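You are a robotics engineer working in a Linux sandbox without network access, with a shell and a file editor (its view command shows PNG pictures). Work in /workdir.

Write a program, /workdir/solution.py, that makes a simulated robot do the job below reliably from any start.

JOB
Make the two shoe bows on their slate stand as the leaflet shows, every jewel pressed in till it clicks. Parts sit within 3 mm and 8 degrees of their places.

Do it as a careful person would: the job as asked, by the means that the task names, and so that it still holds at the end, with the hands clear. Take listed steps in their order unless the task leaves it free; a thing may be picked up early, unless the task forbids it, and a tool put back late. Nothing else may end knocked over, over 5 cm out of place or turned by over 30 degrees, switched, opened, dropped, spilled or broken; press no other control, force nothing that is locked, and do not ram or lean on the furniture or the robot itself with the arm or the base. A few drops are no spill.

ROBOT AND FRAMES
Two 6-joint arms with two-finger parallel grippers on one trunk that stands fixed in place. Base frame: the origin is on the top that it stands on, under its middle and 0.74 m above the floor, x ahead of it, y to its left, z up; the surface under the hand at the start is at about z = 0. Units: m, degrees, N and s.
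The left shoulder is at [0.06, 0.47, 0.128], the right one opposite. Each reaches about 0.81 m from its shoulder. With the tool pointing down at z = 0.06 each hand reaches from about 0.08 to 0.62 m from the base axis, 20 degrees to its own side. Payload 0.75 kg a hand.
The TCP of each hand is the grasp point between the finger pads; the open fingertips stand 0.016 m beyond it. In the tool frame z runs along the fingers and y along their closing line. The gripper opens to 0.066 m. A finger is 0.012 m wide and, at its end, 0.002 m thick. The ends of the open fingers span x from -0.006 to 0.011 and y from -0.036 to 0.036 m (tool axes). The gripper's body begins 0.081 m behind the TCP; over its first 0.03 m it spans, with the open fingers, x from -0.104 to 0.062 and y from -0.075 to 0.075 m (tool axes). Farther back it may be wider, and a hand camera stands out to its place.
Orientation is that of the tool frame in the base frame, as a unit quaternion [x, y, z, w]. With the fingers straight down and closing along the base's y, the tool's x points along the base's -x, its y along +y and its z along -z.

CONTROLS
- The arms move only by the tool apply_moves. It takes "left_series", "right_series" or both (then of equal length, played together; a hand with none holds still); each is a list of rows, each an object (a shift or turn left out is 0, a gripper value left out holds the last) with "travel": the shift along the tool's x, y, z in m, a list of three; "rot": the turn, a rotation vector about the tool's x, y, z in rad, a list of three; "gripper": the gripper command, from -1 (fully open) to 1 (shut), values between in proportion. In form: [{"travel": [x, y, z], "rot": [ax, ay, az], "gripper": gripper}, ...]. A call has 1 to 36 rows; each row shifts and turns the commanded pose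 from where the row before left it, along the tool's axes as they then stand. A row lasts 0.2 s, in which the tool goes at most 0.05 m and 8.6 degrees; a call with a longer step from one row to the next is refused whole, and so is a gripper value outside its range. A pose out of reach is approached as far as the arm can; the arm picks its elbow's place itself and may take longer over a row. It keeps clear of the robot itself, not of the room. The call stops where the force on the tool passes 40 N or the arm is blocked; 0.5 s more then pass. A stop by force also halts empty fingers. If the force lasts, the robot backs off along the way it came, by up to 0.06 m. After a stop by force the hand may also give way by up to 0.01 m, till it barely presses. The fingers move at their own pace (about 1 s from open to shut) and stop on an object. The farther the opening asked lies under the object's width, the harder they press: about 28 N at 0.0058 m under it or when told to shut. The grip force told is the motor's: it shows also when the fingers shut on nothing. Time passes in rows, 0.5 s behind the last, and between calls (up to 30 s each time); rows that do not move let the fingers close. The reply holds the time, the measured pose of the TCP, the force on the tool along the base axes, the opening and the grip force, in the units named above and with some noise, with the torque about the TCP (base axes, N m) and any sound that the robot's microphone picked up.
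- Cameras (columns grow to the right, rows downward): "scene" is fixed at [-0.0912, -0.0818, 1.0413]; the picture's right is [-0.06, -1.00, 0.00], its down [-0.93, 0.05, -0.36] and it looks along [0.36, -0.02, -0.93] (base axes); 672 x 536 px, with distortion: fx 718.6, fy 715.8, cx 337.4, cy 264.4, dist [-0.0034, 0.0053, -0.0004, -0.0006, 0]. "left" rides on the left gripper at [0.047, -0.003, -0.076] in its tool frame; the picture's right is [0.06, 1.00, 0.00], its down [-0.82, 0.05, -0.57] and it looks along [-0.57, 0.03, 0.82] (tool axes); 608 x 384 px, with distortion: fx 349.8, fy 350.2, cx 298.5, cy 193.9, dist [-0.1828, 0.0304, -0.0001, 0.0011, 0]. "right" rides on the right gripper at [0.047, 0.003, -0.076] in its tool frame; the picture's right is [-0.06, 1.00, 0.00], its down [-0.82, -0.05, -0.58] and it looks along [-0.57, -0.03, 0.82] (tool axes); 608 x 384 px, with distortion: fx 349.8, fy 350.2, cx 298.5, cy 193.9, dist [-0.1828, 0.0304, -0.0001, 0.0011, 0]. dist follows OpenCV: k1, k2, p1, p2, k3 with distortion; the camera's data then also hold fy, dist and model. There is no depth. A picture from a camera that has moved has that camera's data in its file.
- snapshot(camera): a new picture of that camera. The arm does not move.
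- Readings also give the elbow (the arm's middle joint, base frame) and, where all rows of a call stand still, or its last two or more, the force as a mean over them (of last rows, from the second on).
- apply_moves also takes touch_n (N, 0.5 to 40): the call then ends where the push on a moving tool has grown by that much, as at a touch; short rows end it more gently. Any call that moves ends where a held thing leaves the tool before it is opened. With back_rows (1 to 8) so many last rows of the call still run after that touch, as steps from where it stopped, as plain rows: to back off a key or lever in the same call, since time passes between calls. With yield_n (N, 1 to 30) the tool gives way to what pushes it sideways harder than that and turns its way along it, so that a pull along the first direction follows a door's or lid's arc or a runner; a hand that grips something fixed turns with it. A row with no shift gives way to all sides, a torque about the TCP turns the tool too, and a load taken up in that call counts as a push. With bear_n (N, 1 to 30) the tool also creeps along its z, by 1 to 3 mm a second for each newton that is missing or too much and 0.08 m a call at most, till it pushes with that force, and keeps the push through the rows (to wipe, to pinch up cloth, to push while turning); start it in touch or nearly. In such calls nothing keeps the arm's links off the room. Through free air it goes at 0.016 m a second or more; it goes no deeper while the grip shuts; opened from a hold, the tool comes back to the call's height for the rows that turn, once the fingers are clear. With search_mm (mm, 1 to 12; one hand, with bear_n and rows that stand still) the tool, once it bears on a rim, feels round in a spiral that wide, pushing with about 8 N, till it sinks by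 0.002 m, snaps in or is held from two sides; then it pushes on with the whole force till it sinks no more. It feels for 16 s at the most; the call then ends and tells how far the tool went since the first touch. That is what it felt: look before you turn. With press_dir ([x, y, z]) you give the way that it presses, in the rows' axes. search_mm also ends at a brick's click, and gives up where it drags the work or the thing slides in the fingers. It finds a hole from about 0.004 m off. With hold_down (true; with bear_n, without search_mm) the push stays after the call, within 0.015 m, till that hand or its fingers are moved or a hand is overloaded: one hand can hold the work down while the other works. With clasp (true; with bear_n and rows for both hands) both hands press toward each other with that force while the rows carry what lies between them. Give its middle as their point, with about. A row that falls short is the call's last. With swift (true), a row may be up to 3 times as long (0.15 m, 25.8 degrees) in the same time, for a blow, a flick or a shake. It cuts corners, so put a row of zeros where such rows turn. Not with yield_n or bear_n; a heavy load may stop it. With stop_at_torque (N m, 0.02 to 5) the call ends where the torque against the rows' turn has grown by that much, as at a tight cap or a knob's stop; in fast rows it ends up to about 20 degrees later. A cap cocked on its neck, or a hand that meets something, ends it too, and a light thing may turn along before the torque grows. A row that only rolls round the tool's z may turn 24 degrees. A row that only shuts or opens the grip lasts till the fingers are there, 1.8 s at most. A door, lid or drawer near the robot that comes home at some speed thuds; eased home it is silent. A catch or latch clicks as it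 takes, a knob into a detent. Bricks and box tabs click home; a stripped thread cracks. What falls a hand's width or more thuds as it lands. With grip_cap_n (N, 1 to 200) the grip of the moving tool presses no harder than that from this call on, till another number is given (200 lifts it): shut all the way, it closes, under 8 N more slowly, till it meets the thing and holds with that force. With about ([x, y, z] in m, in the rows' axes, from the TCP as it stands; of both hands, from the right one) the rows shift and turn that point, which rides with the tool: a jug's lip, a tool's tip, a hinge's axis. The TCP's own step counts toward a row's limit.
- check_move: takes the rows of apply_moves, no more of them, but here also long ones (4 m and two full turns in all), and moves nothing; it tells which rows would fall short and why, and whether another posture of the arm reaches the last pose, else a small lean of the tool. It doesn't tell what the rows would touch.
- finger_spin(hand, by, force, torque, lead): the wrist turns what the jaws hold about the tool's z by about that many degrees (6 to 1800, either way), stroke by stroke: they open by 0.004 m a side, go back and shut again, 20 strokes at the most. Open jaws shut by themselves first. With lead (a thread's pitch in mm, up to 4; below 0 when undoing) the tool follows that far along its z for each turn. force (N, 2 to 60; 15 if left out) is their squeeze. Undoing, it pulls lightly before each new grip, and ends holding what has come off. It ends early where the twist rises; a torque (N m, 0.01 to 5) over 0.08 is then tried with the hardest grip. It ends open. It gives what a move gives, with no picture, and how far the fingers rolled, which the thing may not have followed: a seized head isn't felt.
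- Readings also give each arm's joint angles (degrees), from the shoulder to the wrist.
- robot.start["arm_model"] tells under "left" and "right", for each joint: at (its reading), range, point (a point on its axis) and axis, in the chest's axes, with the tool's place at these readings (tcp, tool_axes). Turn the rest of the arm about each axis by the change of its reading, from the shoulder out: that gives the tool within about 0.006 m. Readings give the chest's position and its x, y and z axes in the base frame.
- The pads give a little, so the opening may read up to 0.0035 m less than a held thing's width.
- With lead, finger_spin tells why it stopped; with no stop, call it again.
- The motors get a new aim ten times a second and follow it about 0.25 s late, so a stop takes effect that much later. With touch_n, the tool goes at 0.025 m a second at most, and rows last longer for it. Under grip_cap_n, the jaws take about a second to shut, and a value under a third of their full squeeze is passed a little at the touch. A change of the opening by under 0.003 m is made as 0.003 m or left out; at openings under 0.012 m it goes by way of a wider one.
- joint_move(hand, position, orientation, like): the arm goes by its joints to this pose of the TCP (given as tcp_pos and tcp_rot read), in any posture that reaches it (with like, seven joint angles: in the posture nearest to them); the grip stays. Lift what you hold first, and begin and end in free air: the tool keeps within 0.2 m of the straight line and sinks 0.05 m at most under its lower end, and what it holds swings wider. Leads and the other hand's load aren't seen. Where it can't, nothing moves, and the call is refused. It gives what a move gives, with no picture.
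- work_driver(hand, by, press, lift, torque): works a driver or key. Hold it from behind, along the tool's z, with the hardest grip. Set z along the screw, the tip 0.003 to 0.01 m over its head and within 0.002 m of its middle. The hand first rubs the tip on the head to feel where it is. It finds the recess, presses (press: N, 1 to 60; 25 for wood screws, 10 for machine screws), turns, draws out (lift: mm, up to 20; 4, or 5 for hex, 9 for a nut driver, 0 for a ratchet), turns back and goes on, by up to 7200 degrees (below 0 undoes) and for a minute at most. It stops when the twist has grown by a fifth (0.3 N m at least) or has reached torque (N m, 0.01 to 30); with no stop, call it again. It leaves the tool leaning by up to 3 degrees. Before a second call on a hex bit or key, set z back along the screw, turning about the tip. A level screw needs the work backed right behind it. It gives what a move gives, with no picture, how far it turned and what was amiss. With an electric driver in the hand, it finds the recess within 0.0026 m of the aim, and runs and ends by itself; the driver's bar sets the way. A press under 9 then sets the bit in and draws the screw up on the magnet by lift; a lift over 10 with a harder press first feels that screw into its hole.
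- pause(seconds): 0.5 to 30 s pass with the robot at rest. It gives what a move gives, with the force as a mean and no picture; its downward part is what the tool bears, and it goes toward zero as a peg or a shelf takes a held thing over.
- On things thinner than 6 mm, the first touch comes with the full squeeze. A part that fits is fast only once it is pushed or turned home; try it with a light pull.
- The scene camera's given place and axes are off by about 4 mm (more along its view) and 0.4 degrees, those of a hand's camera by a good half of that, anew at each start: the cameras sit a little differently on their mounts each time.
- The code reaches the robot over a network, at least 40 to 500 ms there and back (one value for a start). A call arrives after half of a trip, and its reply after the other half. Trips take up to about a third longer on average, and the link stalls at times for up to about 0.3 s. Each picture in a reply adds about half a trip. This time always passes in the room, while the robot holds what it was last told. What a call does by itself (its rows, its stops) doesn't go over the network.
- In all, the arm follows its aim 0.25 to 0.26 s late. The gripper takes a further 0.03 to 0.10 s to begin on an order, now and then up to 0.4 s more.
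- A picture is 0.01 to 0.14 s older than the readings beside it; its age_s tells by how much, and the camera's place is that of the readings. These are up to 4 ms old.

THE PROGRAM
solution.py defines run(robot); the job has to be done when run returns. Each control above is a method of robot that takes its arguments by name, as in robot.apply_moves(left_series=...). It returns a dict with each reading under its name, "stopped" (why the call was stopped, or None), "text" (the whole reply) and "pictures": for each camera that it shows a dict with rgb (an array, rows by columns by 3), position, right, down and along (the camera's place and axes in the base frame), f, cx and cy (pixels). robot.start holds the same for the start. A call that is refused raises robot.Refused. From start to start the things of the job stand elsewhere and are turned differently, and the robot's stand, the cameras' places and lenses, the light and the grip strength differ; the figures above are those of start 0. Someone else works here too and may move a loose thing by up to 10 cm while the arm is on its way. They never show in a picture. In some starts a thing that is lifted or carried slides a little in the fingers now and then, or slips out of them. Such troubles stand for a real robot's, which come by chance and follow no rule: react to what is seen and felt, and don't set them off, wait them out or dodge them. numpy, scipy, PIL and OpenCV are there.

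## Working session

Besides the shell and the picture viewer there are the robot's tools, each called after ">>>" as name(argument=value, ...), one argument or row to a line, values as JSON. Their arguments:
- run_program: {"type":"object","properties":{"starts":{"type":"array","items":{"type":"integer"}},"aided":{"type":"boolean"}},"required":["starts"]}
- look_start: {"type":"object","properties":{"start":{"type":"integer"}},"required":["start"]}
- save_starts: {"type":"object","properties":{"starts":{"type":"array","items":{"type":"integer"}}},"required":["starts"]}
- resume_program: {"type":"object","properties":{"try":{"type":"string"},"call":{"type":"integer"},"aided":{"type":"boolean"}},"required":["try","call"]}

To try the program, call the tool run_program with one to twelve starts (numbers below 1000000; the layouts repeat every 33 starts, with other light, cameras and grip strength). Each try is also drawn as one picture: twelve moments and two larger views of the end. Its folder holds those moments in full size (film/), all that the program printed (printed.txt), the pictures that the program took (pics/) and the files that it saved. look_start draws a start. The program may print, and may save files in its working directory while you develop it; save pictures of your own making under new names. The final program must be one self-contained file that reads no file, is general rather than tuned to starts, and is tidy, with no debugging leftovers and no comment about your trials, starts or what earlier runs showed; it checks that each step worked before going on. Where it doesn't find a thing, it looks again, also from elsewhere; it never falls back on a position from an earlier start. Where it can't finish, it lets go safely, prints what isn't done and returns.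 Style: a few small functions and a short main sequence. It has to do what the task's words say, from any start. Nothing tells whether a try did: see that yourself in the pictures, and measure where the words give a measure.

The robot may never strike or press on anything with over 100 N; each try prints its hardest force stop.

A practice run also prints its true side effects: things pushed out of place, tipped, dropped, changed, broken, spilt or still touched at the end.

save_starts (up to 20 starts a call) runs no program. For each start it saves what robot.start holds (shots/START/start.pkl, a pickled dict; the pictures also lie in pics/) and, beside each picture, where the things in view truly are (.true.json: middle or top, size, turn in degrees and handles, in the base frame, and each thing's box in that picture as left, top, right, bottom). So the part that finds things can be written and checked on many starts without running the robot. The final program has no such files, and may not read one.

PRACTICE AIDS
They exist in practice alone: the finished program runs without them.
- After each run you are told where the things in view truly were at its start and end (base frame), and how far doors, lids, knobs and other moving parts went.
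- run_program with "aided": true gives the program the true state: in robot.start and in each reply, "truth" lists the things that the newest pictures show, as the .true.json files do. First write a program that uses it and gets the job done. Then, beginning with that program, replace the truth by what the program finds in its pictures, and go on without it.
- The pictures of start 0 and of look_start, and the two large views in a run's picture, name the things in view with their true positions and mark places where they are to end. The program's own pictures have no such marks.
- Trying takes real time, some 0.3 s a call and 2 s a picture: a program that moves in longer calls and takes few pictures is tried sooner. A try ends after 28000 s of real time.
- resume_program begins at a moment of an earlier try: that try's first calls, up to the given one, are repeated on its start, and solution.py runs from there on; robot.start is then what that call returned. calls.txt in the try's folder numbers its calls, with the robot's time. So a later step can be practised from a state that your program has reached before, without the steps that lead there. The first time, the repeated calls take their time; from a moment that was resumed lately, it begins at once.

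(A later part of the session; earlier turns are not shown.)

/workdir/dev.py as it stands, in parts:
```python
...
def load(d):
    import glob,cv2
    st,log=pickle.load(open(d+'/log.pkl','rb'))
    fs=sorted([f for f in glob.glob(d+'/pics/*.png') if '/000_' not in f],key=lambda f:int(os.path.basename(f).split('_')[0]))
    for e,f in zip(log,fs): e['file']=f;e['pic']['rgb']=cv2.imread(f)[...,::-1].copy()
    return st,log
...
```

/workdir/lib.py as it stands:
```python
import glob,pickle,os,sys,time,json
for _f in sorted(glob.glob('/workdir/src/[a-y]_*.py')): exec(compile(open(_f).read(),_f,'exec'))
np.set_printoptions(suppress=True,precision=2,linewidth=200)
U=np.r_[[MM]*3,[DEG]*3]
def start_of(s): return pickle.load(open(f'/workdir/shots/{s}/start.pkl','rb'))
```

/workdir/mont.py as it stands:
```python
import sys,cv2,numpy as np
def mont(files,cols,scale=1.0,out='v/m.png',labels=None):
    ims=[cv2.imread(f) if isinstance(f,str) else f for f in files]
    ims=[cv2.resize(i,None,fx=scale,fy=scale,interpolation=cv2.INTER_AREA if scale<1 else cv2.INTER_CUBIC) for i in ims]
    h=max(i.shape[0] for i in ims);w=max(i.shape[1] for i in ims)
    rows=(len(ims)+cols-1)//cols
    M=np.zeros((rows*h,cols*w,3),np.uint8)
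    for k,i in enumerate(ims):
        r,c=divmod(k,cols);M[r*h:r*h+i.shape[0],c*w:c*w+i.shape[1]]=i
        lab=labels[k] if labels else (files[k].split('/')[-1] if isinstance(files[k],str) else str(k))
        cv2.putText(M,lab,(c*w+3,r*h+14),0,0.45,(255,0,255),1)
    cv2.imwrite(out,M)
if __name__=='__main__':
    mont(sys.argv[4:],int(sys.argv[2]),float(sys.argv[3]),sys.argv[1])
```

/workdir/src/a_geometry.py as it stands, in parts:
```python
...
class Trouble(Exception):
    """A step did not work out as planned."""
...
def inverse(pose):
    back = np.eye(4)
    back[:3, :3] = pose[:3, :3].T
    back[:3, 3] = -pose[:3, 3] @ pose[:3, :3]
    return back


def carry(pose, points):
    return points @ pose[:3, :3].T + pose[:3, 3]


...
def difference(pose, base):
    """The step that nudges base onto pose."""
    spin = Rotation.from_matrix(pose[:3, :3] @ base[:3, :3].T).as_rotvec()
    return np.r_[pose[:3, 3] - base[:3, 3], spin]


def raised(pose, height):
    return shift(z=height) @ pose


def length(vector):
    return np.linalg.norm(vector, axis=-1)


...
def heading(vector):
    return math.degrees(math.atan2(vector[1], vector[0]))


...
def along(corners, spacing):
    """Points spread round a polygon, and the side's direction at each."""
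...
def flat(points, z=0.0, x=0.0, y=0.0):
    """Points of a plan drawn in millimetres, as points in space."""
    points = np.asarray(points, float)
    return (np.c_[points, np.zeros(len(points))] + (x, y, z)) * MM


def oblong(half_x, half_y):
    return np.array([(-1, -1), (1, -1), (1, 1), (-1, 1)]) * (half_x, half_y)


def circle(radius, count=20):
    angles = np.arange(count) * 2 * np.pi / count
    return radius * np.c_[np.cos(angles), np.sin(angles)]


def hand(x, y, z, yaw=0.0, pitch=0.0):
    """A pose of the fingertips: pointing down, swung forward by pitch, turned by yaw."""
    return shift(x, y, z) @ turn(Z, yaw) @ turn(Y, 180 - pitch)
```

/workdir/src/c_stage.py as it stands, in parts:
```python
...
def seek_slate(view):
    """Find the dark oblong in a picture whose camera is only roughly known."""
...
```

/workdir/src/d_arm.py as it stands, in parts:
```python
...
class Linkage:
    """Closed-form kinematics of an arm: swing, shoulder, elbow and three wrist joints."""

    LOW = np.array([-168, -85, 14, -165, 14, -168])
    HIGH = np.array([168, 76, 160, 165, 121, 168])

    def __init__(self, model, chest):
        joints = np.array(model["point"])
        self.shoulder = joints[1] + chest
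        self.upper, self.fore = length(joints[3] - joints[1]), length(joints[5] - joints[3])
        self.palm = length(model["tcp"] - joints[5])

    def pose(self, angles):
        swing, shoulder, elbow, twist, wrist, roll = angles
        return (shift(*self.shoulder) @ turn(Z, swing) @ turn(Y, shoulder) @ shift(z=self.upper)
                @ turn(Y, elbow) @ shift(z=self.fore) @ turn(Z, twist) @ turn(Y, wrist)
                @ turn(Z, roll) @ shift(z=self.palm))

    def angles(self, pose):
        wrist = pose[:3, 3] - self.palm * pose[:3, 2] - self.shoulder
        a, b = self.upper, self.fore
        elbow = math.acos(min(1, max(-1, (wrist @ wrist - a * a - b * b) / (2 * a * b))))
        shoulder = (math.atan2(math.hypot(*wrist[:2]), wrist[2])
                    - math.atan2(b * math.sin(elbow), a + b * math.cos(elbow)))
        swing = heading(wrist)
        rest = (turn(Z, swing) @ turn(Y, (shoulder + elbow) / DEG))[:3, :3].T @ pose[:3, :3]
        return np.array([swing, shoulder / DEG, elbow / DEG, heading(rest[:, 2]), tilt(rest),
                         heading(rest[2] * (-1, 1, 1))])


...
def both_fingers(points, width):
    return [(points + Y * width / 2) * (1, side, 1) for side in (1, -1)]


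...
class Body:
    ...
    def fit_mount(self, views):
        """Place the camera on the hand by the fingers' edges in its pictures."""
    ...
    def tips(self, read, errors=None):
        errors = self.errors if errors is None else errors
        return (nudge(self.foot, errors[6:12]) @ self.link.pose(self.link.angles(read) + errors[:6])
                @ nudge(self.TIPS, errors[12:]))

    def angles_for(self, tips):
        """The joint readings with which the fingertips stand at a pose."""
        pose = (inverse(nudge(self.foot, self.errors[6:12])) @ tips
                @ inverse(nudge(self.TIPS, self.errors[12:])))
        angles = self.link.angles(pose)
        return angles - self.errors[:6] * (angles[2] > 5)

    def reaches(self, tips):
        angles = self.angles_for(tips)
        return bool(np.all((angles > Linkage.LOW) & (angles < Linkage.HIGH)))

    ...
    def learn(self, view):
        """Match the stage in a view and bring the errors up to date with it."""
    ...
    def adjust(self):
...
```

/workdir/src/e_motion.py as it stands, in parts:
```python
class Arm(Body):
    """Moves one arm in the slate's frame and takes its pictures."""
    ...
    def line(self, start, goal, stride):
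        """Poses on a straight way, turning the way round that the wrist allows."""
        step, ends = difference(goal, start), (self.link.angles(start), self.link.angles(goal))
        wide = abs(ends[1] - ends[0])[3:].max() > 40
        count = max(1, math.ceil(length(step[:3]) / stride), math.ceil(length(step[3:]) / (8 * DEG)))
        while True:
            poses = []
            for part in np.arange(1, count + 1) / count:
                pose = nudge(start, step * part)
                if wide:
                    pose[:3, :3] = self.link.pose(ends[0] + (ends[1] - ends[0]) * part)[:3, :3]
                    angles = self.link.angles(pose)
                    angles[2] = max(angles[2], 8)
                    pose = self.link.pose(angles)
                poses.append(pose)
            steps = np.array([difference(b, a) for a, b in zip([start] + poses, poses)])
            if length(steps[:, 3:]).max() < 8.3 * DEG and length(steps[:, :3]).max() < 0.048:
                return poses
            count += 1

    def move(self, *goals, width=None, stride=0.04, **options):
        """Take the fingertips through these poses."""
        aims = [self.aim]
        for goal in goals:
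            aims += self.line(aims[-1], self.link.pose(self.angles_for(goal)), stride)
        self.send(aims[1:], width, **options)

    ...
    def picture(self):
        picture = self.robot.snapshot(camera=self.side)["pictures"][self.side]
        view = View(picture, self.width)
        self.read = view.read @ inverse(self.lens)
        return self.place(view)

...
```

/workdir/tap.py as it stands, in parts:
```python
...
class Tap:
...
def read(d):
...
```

```bash
cd /workdir; cat > t2.py <<'E'
from lib import *
for s in(5,9):
    R=pickle.load(open(f'runs/012_start{s}/stiff.pkl','rb'));lk=Linkage(start_of(s)['arm_model']['right'],[0,0,.128])
    for x in(-.12,-.14):
        E=[];Tq=[]
        for r in R:
            if r[0]!=x: continue
            q=r[3];p=lk.pose(q);J=np.array([difference(lk.pose(q+1e-3*e),p)/1e-3/DEG for e in np.eye(6)])
            tau=-J@np.r_[r[4],r[6]];E.append(r[2]-q);Tq.append(tau)
            if s==5 and x==-.12: print(r[1],r[2]-q,tau,np.array(r[4]),r[7][:3,3]*1e3)
        E=np.array(E);Tq=np.array(Tq)
        print(s,x,[np.polyfit(E[:,j],Tq[:,j],1).round(2).tolist() for j in range(5)])
E
python3 t2.py
```

```text
2 [-0.05  1.32  0.61  0.28 -1.34 -0.08] [-0.03  0.7   1.53  0.11  0.46  0.05] [1.45 2.42 2.23] [ 166.1 -277.6   16.5]
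2 [ 0.05  1.34  0.89  0.12 -1.3   0.14] [0.31 1.55 2.77 0.24 0.71 0.02] [3.37 2.99 5.48] [ 166.1 -277.6   16.5]
2 [ 0.1   1.34  0.29 -0.08 -1.38  0.5 ] [ 0.06  0.27  0.33  0.12 -0.1   0.02] [0.45 0.08 1.76] [ 165.7 -277.7   16.5]
2 [ 0.19  1.29  0.05 -0.29 -1.46  0.58] [ 0.05 -0.08 -0.35  0.05 -0.16  0.01] [-0.17 -0.91  0.04] [ 165.6 -277.6   16.5]
2 [ 0.04  1.42 -0.11 -0.15 -1.4   0.33] [ 0.08 -0.28 -0.82 -0.01 -0.32 -0.03] [-0.68 -1.68 -0.57] [ 166.1 -276.2   17.5]
2 [-0.01  1.36  0.33 -0.09 -1.43  0.23] [ 0.03  0.23  0.56 -0.07  0.24 -0.05] [0.44 1.02 0.4 ] [ 165.4 -277.4   16.7]
1 [ 0.02  1.61  0.35 -0.13 -1.52  0.3 ] [-0.12  0.29  0.19 -0.07  0.03  0.01] [-0.57 -0.04  1.06] [ 165.3 -277.6   16.6]
1 [ 0.02  1.89  0.35 -0.13 -1.49  0.3 ] [-0.06  1.21  0.74 -0.02 -0.3  -0.01] [-0.87 -0.97  6.32] [ 165.3 -277.6   16.5]
1 [ 0.02  1.31  0.35 -0.13 -1.52  0.3 ] [-0.09  0.96  0.83 -0.11 -0.05 -0.02] [-0.55  0.03  4.51] [ 165.3 -277.6   16.6]
1 [-0.07  1.03  0.33  0.02 -1.55  0.09] [ 0.04 -0.13 -0.37 -0.   -0.03 -0.01] [-0.28 -0.77 -0.79] [ 165.2 -277.8   16.6]
1 [ 0.07  0.69  0.34 -0.34 -1.57  0.5 ] [ 0.02 -0.13  0.25  0.02  0.21  0.  ] [ 0.65  1.01 -1.04] [ 164.9 -277.7   16.5]
1 [-0.05  1.32  0.32 -0.13 -1.49  0.23] [ 0.09  0.02 -0.23 -0.05 -0.1  -0.06] [-0.24 -0.76  0.21] [ 165.  -277.6   16.5]
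4 [ 0.07  1.37  0.26 -0.28 -1.36  0.45] [ 0.06  0.05 -0.05  0.04  0.05 -0.01] [ 0.06 -0.41 -0.11] [ 164.4 -278.9   16.5]
4 [ 0.05  1.32  0.31 -0.27 -1.27  0.43] [ 0.02  0.09  0.26  0.01  0.21 -0.  ] [ 0.36  0.42 -0.31] [ 163.9 -279.8   16.5]
4 [-0.04  1.33  0.3  -0.01 -1.99  0.31] [-0.   -0.01 -0.31 -0.03 -0.29 -0.01] [-0.51 -0.8   0.92] [ 164.4 -279.4   16.5]
4 [ 0.05  1.33  0.28 -0.14 -1.55  0.33] [-0.08  0.07  0.24  0.04 -0.    0.03] [0.07 0.59 0.58] [ 165.8 -276.8   16.4]
4 [-0.01  1.21  0.4   0.01 -2.04 -0.  ] [ 0.05  0.14 -0.31 -0.06 -0.41 -0.05] [-0.65 -1.23  1.95] [ 166.2 -276.4   16.4]
4 [-0.08  1.31  0.3   0.12 -1.28 -0.16] [-0.03  0.08  0.06  0.    0.07 -0.  ] [-0.13  0.    0.04] [ 165.7 -277.3   16.4]
0 [-0.07  1.39  0.27  0.12 -1.33 -0.28] [ 0.12  0.04 -0.06  0.   -0.04 -0.04] [ 0.18 -0.47  0.23] [ 164.6 -277.    16.6]
0 [ 0.01  1.39  0.3   0.12 -1.36 -0.26] [ 0.15  0.09  0.19  0.01  0.04 -0.04] [0.59 0.05 0.37] [ 163.9 -276.5   16.7]
0 [-0.48  1.43  0.26 -0.04 -1.33 -0.28] [-0.09  0.34  0.77 -0.11  0.28 -0.04] [0.16 1.54 0.84] [ 163.9 -276.6   16.7]
0 [-0.32  1.4   0.28  0.12 -1.36 -0.26] [-0.15  0.12  0.11 -0.15 -0.02 -0.02] [-0.69  0.34  0.64] [ 165.8 -277.6   16.7]
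0 [-0.39  1.4   0.23  0.12 -1.3  -0.18] [-0.28  0.3   0.73 -0.14  0.24  0.03] [-0.29  1.82  0.86] [ 166.5 -278.2   16.5]
0 [ 0.22  1.34  0.29  0.07 -1.41 -0.14] [ 0.11  0.18  0.26  0.    0.04 -0.04] [0.42 0.08 0.77] [ 166.4 -278.2   16.5]
3 [ 0.3   1.37  0.26  0.37 -1.38  0.21] [ 0.26  0.35  0.32  0.27 -0.06  0.03] [ 1.16 -0.65  1.85] [ 166.3 -278.2   16.5]
3 [ 0.27  1.38  0.25  0.82 -1.38  0.19] [ 0.36  0.4   0.25  0.45 -0.14  0.11] [ 1.68 -1.36  2.28] [ 166.2 -278.2   16.5]
3 [ 0.27  1.38  0.25 -0.08 -1.38  0.19] [ 0.1   0.18  0.39  0.02  0.13 -0.02] [0.65 0.45 0.51] [ 166.2 -278.2   16.5]
3 [ 0.27  1.38  0.25 -0.53 -1.38  0.35] [-0.06  0.27  0.54 -0.07  0.17 -0.02] [0.14 0.97 0.83] [ 166.2 -278.2   16.5]
3 [ 0.08  1.34  0.32 -0.3  -1.43  0.07] [ 0.07  0.06 -0.2  -0.01 -0.11 -0.04] [-0.27 -0.8   0.46] [ 167.1 -278.4   16.6]
3 [ 0.02  1.37  0.26  0.28 -1.34 -0.17] [0.01 0.02 0.12 0.05 0.02 0.02] [0.31 0.24 0.11] [ 166.2 -278.    16.5]
5 -0.12 [[0.45, 0.03], [0.9, -0.97], [3.32, -0.73], [0.29, 0.02], [0.73, 1.08]]
5 -0.14 [[1.03, -0.3], [3.75, 3.71], [3.52, 2.14], [0.37, -0.06], [1.19, -1.61]]
9 -0.12 [[0.95, 0.05], [3.4, 3.35], [2.07, 2.5], [0.48, 0.01], [0.8, -1.6]]
9 -0.14 [[1.06, 0.05], [1.49, 5.16], [-0.21, 2.24], [0.4, -0.06], [0.97, -1.0]]
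```

```bash
cd /workdir; sed -i 's/if s==5 and x==-.12: print(r\[1\],r\[2\]-q,tau,np.array(r\[4\]),r\[7\]\[:3,3\]\*1e3)/if (s,x) in((9,-.12),(9,-.14)) and r[1] in(1,2,4): print(r[1],(r[2]-q)[[1,2,4]],tau[[1,2,4]],np.array(r[4]),r[7][:3,3]*1e3)/' t2.py; python3 t2.py; cat runs/012_start9/log.txt
```

```text
5 -0.12 [[0.45, 0.03], [0.9, -0.97], [3.32, -0.73], [0.29, 0.02], [0.73, 1.08]]
5 -0.14 [[1.03, -0.3], [3.75, 3.71], [3.52, 2.14], [0.37, -0.06], [1.19, -1.61]]
2 [ 0.93  0.3  -0.42] [ 7.25  2.43 -1.45] [-1.13 -6.03 20.31] [160.5 -74.5  15.2]
2 [1.17 0.22 0.13] [ 8.42  3.55 -1.11] [-0.85 -4.89 22.72] [160.5 -74.6  15.3]
2 [ 1.17 -0.38  0.13] [ 7.    2.12 -1.52] [-1.82 -6.45 19.8 ] [160.5 -74.6  15.3]
2 [ 1.01 -0.43 -0.21] [ 6.29  0.6  -2.13] [ -2.46 -10.12  18.7 ] [160.5 -74.5  15.2]
2 [ 0.93 -0.6  -0.42] [ 6.04 -0.17 -2.62] [ -3.15 -11.89  18.86] [160.5 -74.5  15.2]
2 [ 0.93  0.   -0.42] [ 6.96  2.17 -1.48] [-1.42 -6.3  19.58] [160.5 -74.5  15.2]
1 [ 1.23  0.   -0.42] [ 8.14  2.33 -1.95] [-1.85 -7.86 23.33] [160.5 -74.5  15.2]
1 [ 1.61 -0.13 -0.21] [ 9.06  2.26 -2.18] [ -2.72 -10.04  25.73] [160.5 -74.5  15.2]
1 [ 1.01 -0.13 -0.21] [ 7.25  2.29 -1.52] [-1.44 -6.48 20.39] [160.5 -74.5  15.2]
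1 [ 0.87 -0.38  0.13] [ 6.57  2.22 -1.24] [-1.64 -5.39 18.26] [160.5 -74.6  15.3]
1 [ 0.52 -0.29 -0.  ] [ 5.31  1.3  -1.45] [-1.48 -5.74 15.59] [160.5 -74.6  15.3]
1 [ 1.17 -0.38  0.13] [ 6.44  1.34 -1.73] [-2.29 -7.98 18.59] [160.5 -74.6  15.3]
4 [ 0.97 -0.04  0.09] [ 6.05  1.86 -1.19] [-1.39 -5.73 16.72] [160.5 -74.5  15.3]
4 [ 0.96 -0.05  0.56] [ 6.43  2.89 -0.69] [-0.53 -3.19 17.02] [160.5 -74.5  15.2]
4 [ 0.97 -0.04 -0.36] [ 7.17  2.92 -1.1 ] [-1.14 -4.23 19.62] [160.5 -74.5  15.3]
4 [ 1.17 -0.38 -0.32] [ 8.23  1.92 -2.29] [-2.17 -9.3  24.18] [160.5 -74.6  15.3]
4 [ 1.22 -0.47 -0.63] [ 8.02  1.04 -2.74] [ -2.73 -11.77  24.27] [160.5 -74.6  15.3]
4 [ 1.22 -0.47  0.27] [ 7.48  1.56 -2.07] [-2.18 -9.27 21.79] [160.5 -74.6  15.3]
9 -0.12 [[0.95, 0.05], [3.4, 3.35], [2.07, 2.5], [0.48, 0.01], [0.8, -1.6]]
2 [ 0.8  -0.21  0.12] [ 8.17  4.08 -0.28] [ 0.23 -0.14 14.68] [140.  105.5  14.6]
2 [ 0.98 -0.28  0.46] [8.26 4.46 0.1 ] [ 0.42  1.58 14.46] [140.  105.5  14.6]
2 [ 0.57 -0.07 -0.25] [ 6.91  2.49 -1.34] [-0.92 -4.92 13.58] [140.  105.6  14.6]
2 [ 0.56 -0.38 -0.24] [ 3.82 -0.34 -2.57] [ -1.75 -12.44   9.24] [140.  105.6  14.5]
2 [ 0.56 -0.68 -0.24] [ 7.    2.38 -1.53] [-0.99 -5.79 13.94] [140.  105.6  14.5]
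2 [ 0.56 -0.08 -0.24] [ 7.62  3.49 -0.62] [-0.16 -1.71 14.06] [140.  105.6  14.5]
1 [ 0.86 -0.08 -0.24] [ 6.25  1.65 -1.76] [-1.38 -8.43 12.63] [140.  105.6  14.5]
1 [ 1.16 -0.08 -0.24] [ 8.02  2.35 -2.05] [-1.4  -9.26 16.1 ] [140.  105.6  14.5]
1 [ 0.56 -0.08 -0.24] [ 6.21  2.02 -1.41] [-1.05 -5.83 12.34] [140.  105.6  14.5]
1 [ 0.07  0.3  -0.58] [ 2.82 -0.49 -2.17] [ -1.53 -10.56   7.07] [140.  105.6  14.5]
1 [-0.   -0.12 -0.2 ] [ 6.17  3.05 -0.26] [-0.44 -0.12 11.15] [140.  105.6  14.6]
1 [ 0.59 -0.13 -0.19] [ 4.88  1.01 -1.73] [-0.99 -7.78 10.31] [140.  105.6  14.5]
4 [ 0.59 -0.13  0.26] [ 3.58  0.52 -1.43] [-0.66 -7.39  7.59] [140.  105.6  14.5]
4 [0.4  0.25 0.37] [5.22 3.23 0.68] [0.11 2.45 8.24] [140.  105.6  14.5]
4 [ 0.4   0.25 -0.53] [ 7.36  3.43 -0.54] [-0.25 -1.27 13.52] [140.  105.6  14.5]
4 [ 0.52  0.02 -0.8 ] [ 6.42  1.56 -2.05] [-0.81 -8.86 13.39] [140.  105.5  14.5]
4 [ 0.52  0.02 -1.25] [ 8.05  2.62 -1.88] [-1.02 -7.27 16.17] [140.  105.5  14.5]
4 [ 0.52  0.02 -0.35] [ 7.62  3.4  -0.74] [-0.25 -2.05 14.21] [140.  105.5  14.5]
9 -0.14 [[1.06, 0.05], [1.49, 5.16], [-0.21, 2.24], [0.4, -0.06], [0.97, -1.0]]
   settle [-1.44  0.28 -0.41  0.23  0.15 -0.33]
down tip [-118.55  -99.62   -0.06] w 0.0 F [-1.3 -6.9 20.7] 16.5 28.1 []
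   settle [ 0.71  1.59  3.44  0.48 -0.23  0.04]
   settle [-1.21 -0.99 -5.37 -0.5   0.41  0.07]
   settle [  1.18  -3.72 -10.67  -1.06   0.01  -0.08]
   settle [-1.16  0.04 -1.39 -0.09  0.01  0.05]
down tip [-138.8    80.14   -0.32] w 0.0 F [-0.1 -1.9 14.2] 16.2 84.8 []
```

```bash
cd /workdir; cat > src/f_kinds.py <<'E'
# ------------------------------------------------------------------ the parts
# A part's frame has its origin in the middle of its foot (or hole) and z up.

def filled(outline, heights):
    """Points that fill an outline at these heights."""
    grid = np.array(list(product(np.arange(-70, 70.1, 1.4), repeat=2)))
    contour = np.float32(outline)
    grid = grid[[cv2.pointPolygonTest(contour, tuple(point), False) > 0 for point in grid]]
    edge = along(flat(outline), 1.4 * MM)[0][:, :2] / MM
    return np.vstack([flat(np.vstack([grid, edge]), height) for height in heights])


class Plate:
    """A tail or a bow."""

    def __init__(self, name, outline, thickness, turns, grips):
        self.name, self.thickness, self.turns, self.grips = name, thickness * MM, turns, grips
        self.corners = flat(outline, thickness)
        self.rim = along(self.corners, 2.5 * MM)
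        self.cloud = filled(outline, (0, thickness + 1))
        self.middle = self.cloud.mean(0)


class Jewel:
    """A mirror-bright body under a coloured crown."""

    def __init__(self, name, girdle, shoulder, table, turns, grips):
        self.name, self.turns, self.grips = name, turns, grips
        self.crown = np.vstack([flat(girdle, 10), flat(shoulder, 13.3), flat(table, 16)])
        self.foot = flat(girdle)
        self.cloud = np.vstack([filled(girdle, (0, 5, 10)), filled(shoulder, [13.3]), filled(table, [16])])
        self.middle = np.array([0, 0, 7 * MM])


def mirrored(half, axis):
    return np.vstack([half, np.multiply(half, axis)[::-1]])


TAIL_OUTLINE = mirrored([(0.1, -14.8), (18.3, -60), (26.3, -46.5), (40, -51.5), (12, 13)], (-1, 1))
BOW_OUTLINE = mirrored(mirrored([(64.5, 0.1), (66, 12), (64, 22.5), (58, 27.8), (45, 27.7), (28, 22),
                                 (11, 12.7)], (-1, 1)), (1, -1))
TAIL = Plate("tail", TAIL_OUTLINE, 9, [0], [(side * 19.7, -32.7, side * 22.7 + way, 22.5, 34)
                                            for side in (1, -1) for way in (90, -90)])
RED, BLUE = (Plate(name, BOW_OUTLINE, 10, [0, 180], [(0, 0, 0, 26, 46)])
             for name in ("red bow", "blue bow"))
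KNOT = Jewel("knot jewel", oblong(11, 14), oblong(8.8, 11.8), oblong(5.8, 8.8), [0, 180],
             [(0, 0, 0, 28, 44), (0, 0, 90, 22, 38)])
GREEN, YELLOW = (Jewel(name, circle(radius), circle(0.82 * radius), circle(0.52 * radius),
                       range(0, 360, 15), [(0, 0, 0, 2 * radius, 2 * radius + 16)])
                 for name, radius in (("green jewel", 7), ("yellow jewel", 9.5)))


class Part:
    def __init__(self, kind, pose):
        self.kind, self.pose, self.place = kind, pose, None

    @property
    def middle(self):
        return carry(self.pose, self.kind.middle)


E
cat > src/g_ground.py <<'E'
# ------------------------------------------------------------- keeping clear

def section(depth, back, front, inner, outer, spacing):
    corners = flat([(back, inner), (front, inner), (front, outer), (back, outer)], -depth)
    return np.vstack([corners, along(corners, spacing * MM)[0]])


FINGER = np.vstack([section(0, -6, 6, 0, 2.5, 3), section(5, -7, 6.5, 0, 4, 3),
                    section(10, -9, 7.5, 0, 6, 3), section(18, -12, 9, 0.5, 9.5, 4),
                    section(30, -16, 11, 1.5, 15, 5), section(48, -22, 20, 3, 24, 8)])
PALM = np.vstack([section(70, -30, 25, -60, 60, 20), section(85, 30, 68, -22, 22, 15),
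                  section(97, -107, 59, -75, 75, 18), section(97, -60, 20, -35, 35, 25),
                  section(130, -107, 62, -75, 75, 25), section(216, -55, 55, -55, 55, 30)])
LEAFLET_FOOT, LEAFLET_SLOPE = 230.5 * MM, 1.38


class Ground:
    """A map of the heights that the hands have to stay above."""

    CELL, CORNER, SHAPE = 2 * MM, np.array([-0.42, -0.8]), (450, 800)

    def __init__(self, arms, slate, parts):
        x, y = np.indices(self.SHAPE) * self.CELL + self.CORNER[:, None, None]
        self.height = np.clip((x - LEAFLET_FOOT) * LEAFLET_SLOPE, 0, 0.23) * (abs(y) < 0.215)
        self.height[abs(y) > 0.47] = 0.118
        trunk = arms[0].foot
        for spot, radius, top in [(trunk[:3, 3], 0.055, 1.0)] + [
                (carry(trunk, arm.link.shoulder), 0.11, 0.2) for arm in arms]:
            self.height[np.hypot(x - spot[0], y - spot[1]) < radius] = top
        self.height, self.grown = np.float32(self.height), {}
        self.add_top(BOARD)
        for top in [SLATE] + PEGS + [flat(oblong(6.5, 4.5), POST_TOP, POST_X, y) for y in (POST_Y, -POST_Y)]:
            self.add_top(carry(slate, top))
        for part in parts:
            points = carry(part.pose, part.kind.cloud)
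            np.maximum.at(self.height, self.cells(points), points[:, 2])

    def cells(self, points):
        cells = np.rint((points[:, :2] - self.CORNER) / self.CELL).astype(int)
        return tuple(np.clip(cells, 0, np.subtract(self.SHAPE, 1)).T)

    def add_top(self, corners):
        cv2.fillPoly(self.height, [np.int32(self.cells(corners)[::-1]).T.copy()], corners[0, 2])

    def above(self, points, margin):
        """How far the points stay above whatever lies within a margin (in cells) of them."""
        if margin not in self.grown:
            disc = cv2.getStructuringElement(cv2.MORPH_ELLIPSE, (2 * margin + 1,) * 2)
            self.grown[margin] = cv2.dilate(self.height, disc)
        return (points[:, 2] - self.grown[margin][self.cells(points)]).min()

    def room(self, tips, width, margin):
        """The height left under a hand that is open this wide."""
        fingers = carry(tips, np.vstack(both_fingers(FINGER, width)))
        return min(self.above(fingers, margin), self.above(carry(tips, PALM), max(margin, 4)) - 4 * MM)


E
python3 - <<'E'
s=open('src/d_arm.py').read()
s=s.replace('''    def angles(self, pose):
        wrist''','''    def angles(self, pose, bend=0.0):
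        """The joint angles for a pose, or the nearest with the elbow bent this much at least."""
        wrist''')
s=s.replace('''        shoulder = (math.atan2(math.hypot''','''        elbow = max(elbow, bend * DEG)
        shoulder = (math.atan2(math.hypot''')
s=s.replace('''        angles = self.link.angles(pose)
        return angles - self.errors[:6] * (angles[2] > 5)
''','''        return self.link.angles(pose, 8 + max(0, self.errors[2])) - self.errors[:6]
''')
s=s.replace("LOW = np.array([-168, -85, 14,","LOW = np.array([-168, -85, 18,")
open('src/d_arm.py','w').write(s)
s=open('src/e_motion.py').read()
s=s.replace('''                    angles = self.link.angles(pose)
                    angles[2] = max(angles[2], 8)
                    pose = self.link.pose(angles)
                poses.append(pose)''','''                poses.append(self.link.pose(self.link.angles(pose, 7)))''')
s=s.replace('''        step, ends = difference(goal, start)''','''        step, ends = difference(goal, start)''')
s=s.replace('''        while True:
            poses = []''','''        for count in range(count, count + 60):
            poses = []''')
s=s.replace('''                return poses
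            count += 1
''','''                return poses
        raise Trouble("the arm has no smooth way there")
''')
open('src/e_motion.py','w').write(s)
E
cat > src/h_cell.py <<'E'
class Cell:
    """The two arms and what they know of the table."""

    def __init__(self, robot):
        self.arms = [Arm(robot, "right"), Arm(robot, "left")]
        self.slate, self.parts, self.active = np.eye(4), [], None

    def ground(self, without=None):
        return Ground(self.arms, self.slate, [part for part in self.parts if part is not without])

    def rest_pose(self, arm):
        return arm.foot @ hand(0.25, 0.4 * arm.sign, 0.2)

    def use(self, arm):
        """Send the other arm out of the way."""
        if self.active not in (arm, None):
            self.travel(self.active, self.rest_pose(self.active), Arm.OPEN)
        self.active = arm

    def way(self, arm, goal, ground, load=None):
        """Two poses, over the hand and over the goal, between which the way is low but clear."""
        here = arm.here
        lowest = max(here[2, 3], goal[2, 3]) if length(goal[:2, 3] - here[:2, 3]) < 0.05 else 0
        for level in np.arange(0.03, 0.3, 0.015):
            ends = [raised(pose, max(0, max(level, lowest) - pose[2, 3])) for pose in (here, goal)]
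            reads = [arm.link.pose(arm.angles_for(end)) for end in ends]
            poses = [arm.tips(read) for read in reads[:1] + arm.line(*reads, 0.01)]
            if all(ground.room(pose, Arm.OPEN, 5) > 0.02
                   and (load is None or ground.above(carry(pose, load), 5) > 0.02) for pose in poses):
                break
        return ends

    def travel(self, arm, goal, width=None, ground=None):
        arm.move(*self.way(arm, goal, ground or self.ground()), goal, width=width)

    def vantage(self, arm, target, distance, yaw, pitch, ground):
        """The pose nearest to the one asked from which the arm can look at a target."""
        choices = product(range(-180, 180, 15), range(-30, 51, 10), (1, 0.75, 1.3))
        cost = lambda choice: abs(choice[0]) / 2 + abs(choice[1] - pitch) + 50 * abs(choice[2] - 1)
        for swing, lean, scale in sorted(choices, key=cost):
            pose = arm.vantage(target, distance * scale, yaw + swing, lean)
            if arm.reaches(pose) and ground.room(pose, Arm.OPEN, 5) > 0.015:
                return pose
        return None

    def look(self, arm, target, distance, yaw=0, pitch=0):
        ground = self.ground()
        pose = self.vantage(arm, target, distance, yaw, pitch, ground)
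        if pose is None:
            return None
        self.use(arm)
        self.travel(arm, pose, Arm.OPEN, ground)
        return arm.picture()


E
cat > solution.py <<'E'
import sys; sys.path.insert(0,'/workdir')
from lib import *
from tap import Tap
def run(robot):
    robot=Tap(robot);out=open('log.txt','w',1);P=lambda *a:print(*a,file=out)
    c=Cell(robot);R,L=c.arms;V=[];tags=[]
    L.move(hand(.25,.4,.22),width=.066)
    for a in(R,L):
        s=a.sign;c.use(a)
        if a is R: a.move(hand(.27,-.08,.2,0,-20),width=.066)
        else:
            a.foot=R.foot;a.move(c.vantage(a,(0,.03,.02),.2,0,-10,c.ground()))
        W=[a.picture()];sc,F=seek_slate(W[0]);a.foot=inverse(F)@a.foot;P(a.side,sc,F[:2,3],heading(F[:,0]),a.learn(W[0]));tags.append('first')
        for x,y,d,yaw,pit in((.13,.08,.17,0,-10),(.13,.30,.2,0,-10),(-.07,.3,.2,0,-20),(-.04,.14,.11,0,-20),(.0175,.083,.12,60,-10),(.0175,.083,.11,-90,10),(.21,.06,.12,-45,20),(.21,.19,.12,0,10)):
            v=c.look(a,(x,s*y,.02),d,yaw*s,pit)
            if v is None: P('skip',x,y);continue
            W.append(v);e=v.tips.copy();ok=a.learn(v);P(x,y,ok,difference(v.tips,e)/U,v.tips[:3,3]/MM);tags.append('tour')
        a.fit_mount(W);a.adjust();P(a.errors/a.SPREAD);V+=W
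    T=robot.start['truth'];sy=round(-R.foot[1,3]*20-.4)/20+.02;P(sy)
    import json,glob
    n=int(os.getcwd().split('start')[-1])%33
    T={}
    for f in glob.glob(f'/workdir/shots/{n}/pics/*.true.json'):
        for t in json.load(open(f))['things']: T[tuple(t['centre'])]=t
    f=open('tap.pkl','rb');pickle.load(f)
    while True:
        try: r=pickle.load(f)[2]
        except EOFError: break
        for t in r.get('truth') or []:
            if not any(np.linalg.norm(np.subtract(k,t['centre']))<.005 for k in T): T[tuple(t['centre'])]=t
    odd=[t for t in T.values() if 'jewel' in t['name'] and (t['tilt']>3 or t['centre'][0]>.495)]
    for t in odd:
        p=np.subtract(t['centre'],(.283,sy,0));a=L if t['centre'][1]>0 else R;P(t)
        for yaw,pit in((0,20),(-60*a.sign,30),(40*a.sign,30)):
            v=c.look(a,p,.05,yaw,pit)
            if v is not None: tags.append('odd')
    pickle.dump((tags,sy,list(T.values())),open('extra.pkl','wb'))
E
```

```text
(no output)
```

>>> run_program(
  starts=[3,14,22],
  aided=true,
)

```text
start 3: the program ran to its end; ended at 80 s after 51 calls; force stops 0; side effects: none; picture: runs/013_start3/film.png
truly, at the start (base frame, m): ribbon tail middle [0.24, 0.265, 0.015], turned -171.0 degrees; glitter bow middle [0.473, -0.387, 0.016], turned -54.0 degrees; ribbon tail middle [0.21, -0.37, 0.015], turned 121.0 degrees; glitter bow middle [0.411, 0.281, 0.016], turned -23.0 degrees; knot jewel middle [0.412, 0.051, 0.018], turned -24.0 degrees; knot jewel middle [0.495, -0.191, 0.014], turned -87.0 degrees; round jewel middle [0.367, -0.232, 0.018], turned -13.0 degrees; round jewel middle [0.406, -0.22, 0.018], turned 24.0 degrees; round jewel middle [0.399, -0.162, 0.018], turned -29.0 degrees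; round jewel middle [0.46, 0.008, 0.018], turned -108.0 degrees; round jewel middle [0.504, -0.078, 0.009], turned 40.0 degrees; round jewel middle [0.386, -0.024, 0.018], turned -109.0 degrees; round jewel middle [0.468, -0.131, 0.018], turned 44.0 degrees; round jewel middle [0.37, -0.294, 0.018], turned 19.0 degrees; slate bow stand middle [0.283, -0.08, 0.028], turned -90.0 degrees; bow project board middle [0.345, -0.08, 0.005], turned -90.0 degrees
truly, at the end (base frame, m): ribbon tail middle [0.24, 0.265, 0.015], turned -171.0 degrees; glitter bow middle [0.473, -0.387, 0.016], turned -54.0 degrees; ribbon tail middle [0.21, -0.37, 0.015], turned 121.0 degrees; glitter bow middle [0.411, 0.281, 0.016], turned -23.0 degrees; knot jewel middle [0.412, 0.051, 0.018], turned -24.0 degrees; knot jewel middle [0.495, -0.191, 0.014], turned -87.0 degrees; round jewel middle [0.367, -0.232, 0.018], turned -13.0 degrees; round jewel middle [0.406, -0.22, 0.018], turned 24.0 degrees; round jewel middle [0.399, -0.162, 0.018], turned -29.0 degrees; round jewel middle [0.46, 0.008, 0.018], turned -108.0 degrees; round jewel middle [0.504, -0.078, 0.009], turned 40.0 degrees; round jewel middle [0.386, -0.024, 0.018], turned -109.0 degrees; round jewel middle [0.468, -0.131, 0.018], turned 44.0 degrees; round jewel middle [0.37, -0.294, 0.018], turned 19.0 degrees; bow project board middle [0.345, -0.08, 0.005], turned -90.0 degrees; bow leaflet middle [0.61, -0.08, 0.133], turned -90.0 degrees

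start 14: the program ran to its end; ended at 68 s after 50 calls; force stops 0; side effects: none; picture: runs/013_start14/film.png
truly, at the start (base frame, m): ribbon tail middle [0.28, 0.242, 0.015], turned -136.0 degrees; glitter bow middle [0.324, -0.451, 0.016], turned -178.0 degrees; ribbon tail middle [0.211, -0.328, 0.015], turned 163.0 degrees; glitter bow middle [0.441, 0.191, 0.016], turned 0.0 degrees; knot jewel middle [0.466, -0.14, 0.018], turned -94.0 degrees; knot jewel middle [0.435, -0.199, 0.018], turned 99.0 degrees; round jewel middle [0.373, -0.028, 0.018], turned 7.0 degrees; round jewel middle [0.507, 0.052, 0.008], turned -101.0 degrees; round jewel middle [0.369, -0.136, 0.018], turned 114.0 degrees; round jewel middle [0.452, -0.277, 0.018], turned -114.0 degrees; round jewel middle [0.503, 0.111, 0.009], turned 91.0 degrees; round jewel middle [0.375, -0.068, 0.018], turned -179.0 degrees; round jewel middle [0.415, -0.279, 0.018], turned 32.0 degrees; round jewel middle [0.391, -0.192, 0.018], turned -105.0 degrees; slate bow stand middle [0.283, -0.08, 0.028], turned -90.0 degrees; bow project board middle [0.345, -0.08, 0.005], turned -90.0 degrees
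truly, at the end (base frame, m): ribbon tail middle [0.28, 0.242, 0.015], turned -136.0 degrees; glitter bow middle [0.324, -0.451, 0.016], turned -178.0 degrees; ribbon tail middle [0.211, -0.328, 0.015], turned 163.0 degrees; glitter bow middle [0.441, 0.191, 0.016], turned 0.0 degrees; knot jewel middle [0.466, -0.14, 0.018], turned -94.0 degrees; knot jewel middle [0.435, -0.199, 0.018], turned 99.0 degrees; round jewel middle [0.373, -0.028, 0.018], turned 7.0 degrees; round jewel middle [0.507, 0.052, 0.008], turned -101.0 degrees; round jewel middle [0.369, -0.136, 0.018], turned 114.0 degrees; round jewel middle [0.452, -0.277, 0.018], turned -114.0 degrees; round jewel middle [0.503, 0.111, 0.009], turned 91.0 degrees; round jewel middle [0.375, -0.068, 0.018], turned -179.0 degrees; round jewel middle [0.415, -0.279, 0.018], turned 32.0 degrees; round jewel middle [0.391, -0.192, 0.018], turned -105.0 degrees; bow leaflet middle [0.61, -0.08, 0.133], turned -90.0 degrees; bow project board middle [0.345, -0.08, 0.005], turned -90.0 degrees

start 22: the program ran to its end; ended at 86 s after 45 calls; force stops 0; side effects: none; picture: runs/013_start22/film.png
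truly, at the start (base frame, m): ribbon tail middle [0.244, 0.192, 0.015], turned -155.0 degrees; glitter bow middle [0.41, -0.432, 0.016], turned 61.0 degrees; ribbon tail middle [0.234, -0.317, 0.015], turned -129.0 degrees; glitter bow middle [0.383, 0.258, 0.016], turned 1.0 degrees; knot jewel middle [0.477, 0.063, 0.018], turned 101.0 degrees; knot jewel middle [0.482, 0.114, 0.018], turned -134.0 degrees; round jewel middle [0.394, 0.079, 0.018], turned -158.0 degrees; round jewel middle [0.468, -0.231, 0.018], turned -58.0 degrees; round jewel middle [0.363, -0.268, 0.018], turned 6.0 degrees; round jewel middle [0.478, -0.197, 0.018], turned -49.0 degrees; round jewel middle [0.479, -0.104, 0.018], turned 89.0 degrees; round jewel middle [0.39, -0.051, 0.018], turned 90.0 degrees; round jewel middle [0.506, -0.051, 0.01], turned 162.0 degrees; round jewel middle [0.378, -0.131, 0.018], turned 81.0 degrees; slate bow stand middle [0.283, -0.08, 0.028], turned -90.0 degrees; bow project board middle [0.345, -0.08, 0.005], turned -90.0 degrees
truly, at the end (base frame, m): ribbon tail middle [0.244, 0.192, 0.015], turned -155.0 degrees; glitter bow middle [0.41, -0.432, 0.016], turned 61.0 degrees; ribbon tail middle [0.234, -0.317, 0.015], turned -129.0 degrees; glitter bow middle [0.383, 0.258, 0.016], turned 1.0 degrees; knot jewel middle [0.477, 0.063, 0.018], turned 101.0 degrees; knot jewel middle [0.482, 0.114, 0.018], turned -134.0 degrees; round jewel middle [0.394, 0.079, 0.018], turned -158.0 degrees; round jewel middle [0.468, -0.231, 0.018], turned -58.0 degrees; round jewel middle [0.363, -0.268, 0.018], turned 6.0 degrees; round jewel middle [0.478, -0.197, 0.018], turned -49.0 degrees; round jewel middle [0.479, -0.104, 0.018], turned 89.0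 degrees; round jewel middle [0.39, -0.051, 0.018], turned 90.0 degrees; round jewel middle [0.506, -0.051, 0.01], turned 162.0 degrees; round jewel middle [0.378, -0.131, 0.018], turned 81.0 degrees; bow project board middle [0.345, -0.08, 0.005], turned -90.0 degrees; bow leaflet middle [0.61, -0.08, 0.133], turned -90.0 degrees
```

```bash
cd /workdir; cat runs/013_start3/log.txt | cut -c1-200; python3 mont.py v/m1.png 4 0.65 $(ls runs/013_start3/pics/*.png | tail -n +4)
```

```text
right 0.59136873 [ 0.29 -0.1 ] -4.0 True
0.13 0.08 True [-4.81 -5.12  0.61 -0.43  0.31  0.07] [ 80.12 -79.3  178.48]
0.13 0.3 True [ 0.35 -0.22  0.81  0.09  0.09 -0.03] [  78.19 -291.9   210.23]
-0.07 0.3 True [-0.18  0.2  -0.78 -0.09 -0.04  0.02] [ -87.64 -292.74  218.37]
-0.04 0.14 True [-0.09  0.07 -0.21  0.02 -0.04  0.01] [ -52.14 -138.52  130.47]
0.0175 0.083 True [ 0.28  0.13  0.06  0.11  0.01 -0.01] [  3.   -55.87 137.09]
0.0175 0.083 True [-0.13  0.1   0.12  0.02  0.09  0.05] [  13.73 -146.37  108.96]
0.21 0.06 True [-0.26 -0.02  0.32  0.01 -0.02  0.04] [ 141.15 -119.64  103.31]
0.21 0.19 True [ 0.21  0.18  0.03  0.02 -0.01 -0.01] [ 135.95 -186.24  108.84]
[-0.86 -0.01  0.06  0.96  0.15 -1.25  0.11 -0.02 -0.04  0.27 -0.4  -0.77 -0.39 -0.05 -0.08 -0.56  0.59 -0.12]
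left 0.7347083 [-0.01  0.01] 4.0 True
0.13 0.08 True [-0.77 -0.4   0.42  0.08 -0.01  0.04] [ 59.    97.95 174.94]
0.13 0.3 True [-0.07 -0.42  1.88 -0.22  0.09 -0.02] [ 78.61 296.31 208.68]
-0.07 0.3 True [ 0.21  0.37 -1.02  0.12  0.01 -0.08] [-87.78 298.28 216.93]
-0.04 0.14 True [-0.14  0.11 -0.22 -0.01 -0.03  0.04] [-50.38 142.36 129.99]
0.0175 0.083 True [ 1.05  0.65  0.   -0.08  0.05  0.01] [  2.9   56.12 136.58]
0.0175 0.083 True [-0.08 -0.2   0.19  0.13  0.03 -0.01] [ 17.8  147.12 102.61]
0.21 0.06 True [-0.38  0.    0.33 -0.05  0.03 -0.05] [147.6  123.11 103.27]
0.21 0.19 False [0. 0. 0. 0. 0. 0.] [137.43 188.99 104.88]
[ 0.07  0.04  0.1  -0.24  0.23  0.1   0.09 -0.29 -0.03 -0.21 -0.76 -0.03 -0.41 -0.36  0.07  0.41  0.75  0.01]
-0.08
{'name': 'knot jewel', 'centre': [0.495, -0.191, 0.014], 'size': [0.022, 0.028, 0.016], 'yaw': -87.0, 'tilt': 29, 'foot_top_z': [0.0, 0.028]}
{'name': 'round jewel', 'centre': [0.504, -0.078, 0.009], 'size': [0.019, 0.019, 0.016], 'yaw': 40.0, 'tilt': 139, 'foot_top_z': [-0.006, 0.024], 'box': [83, 213, 93, 223]}
```

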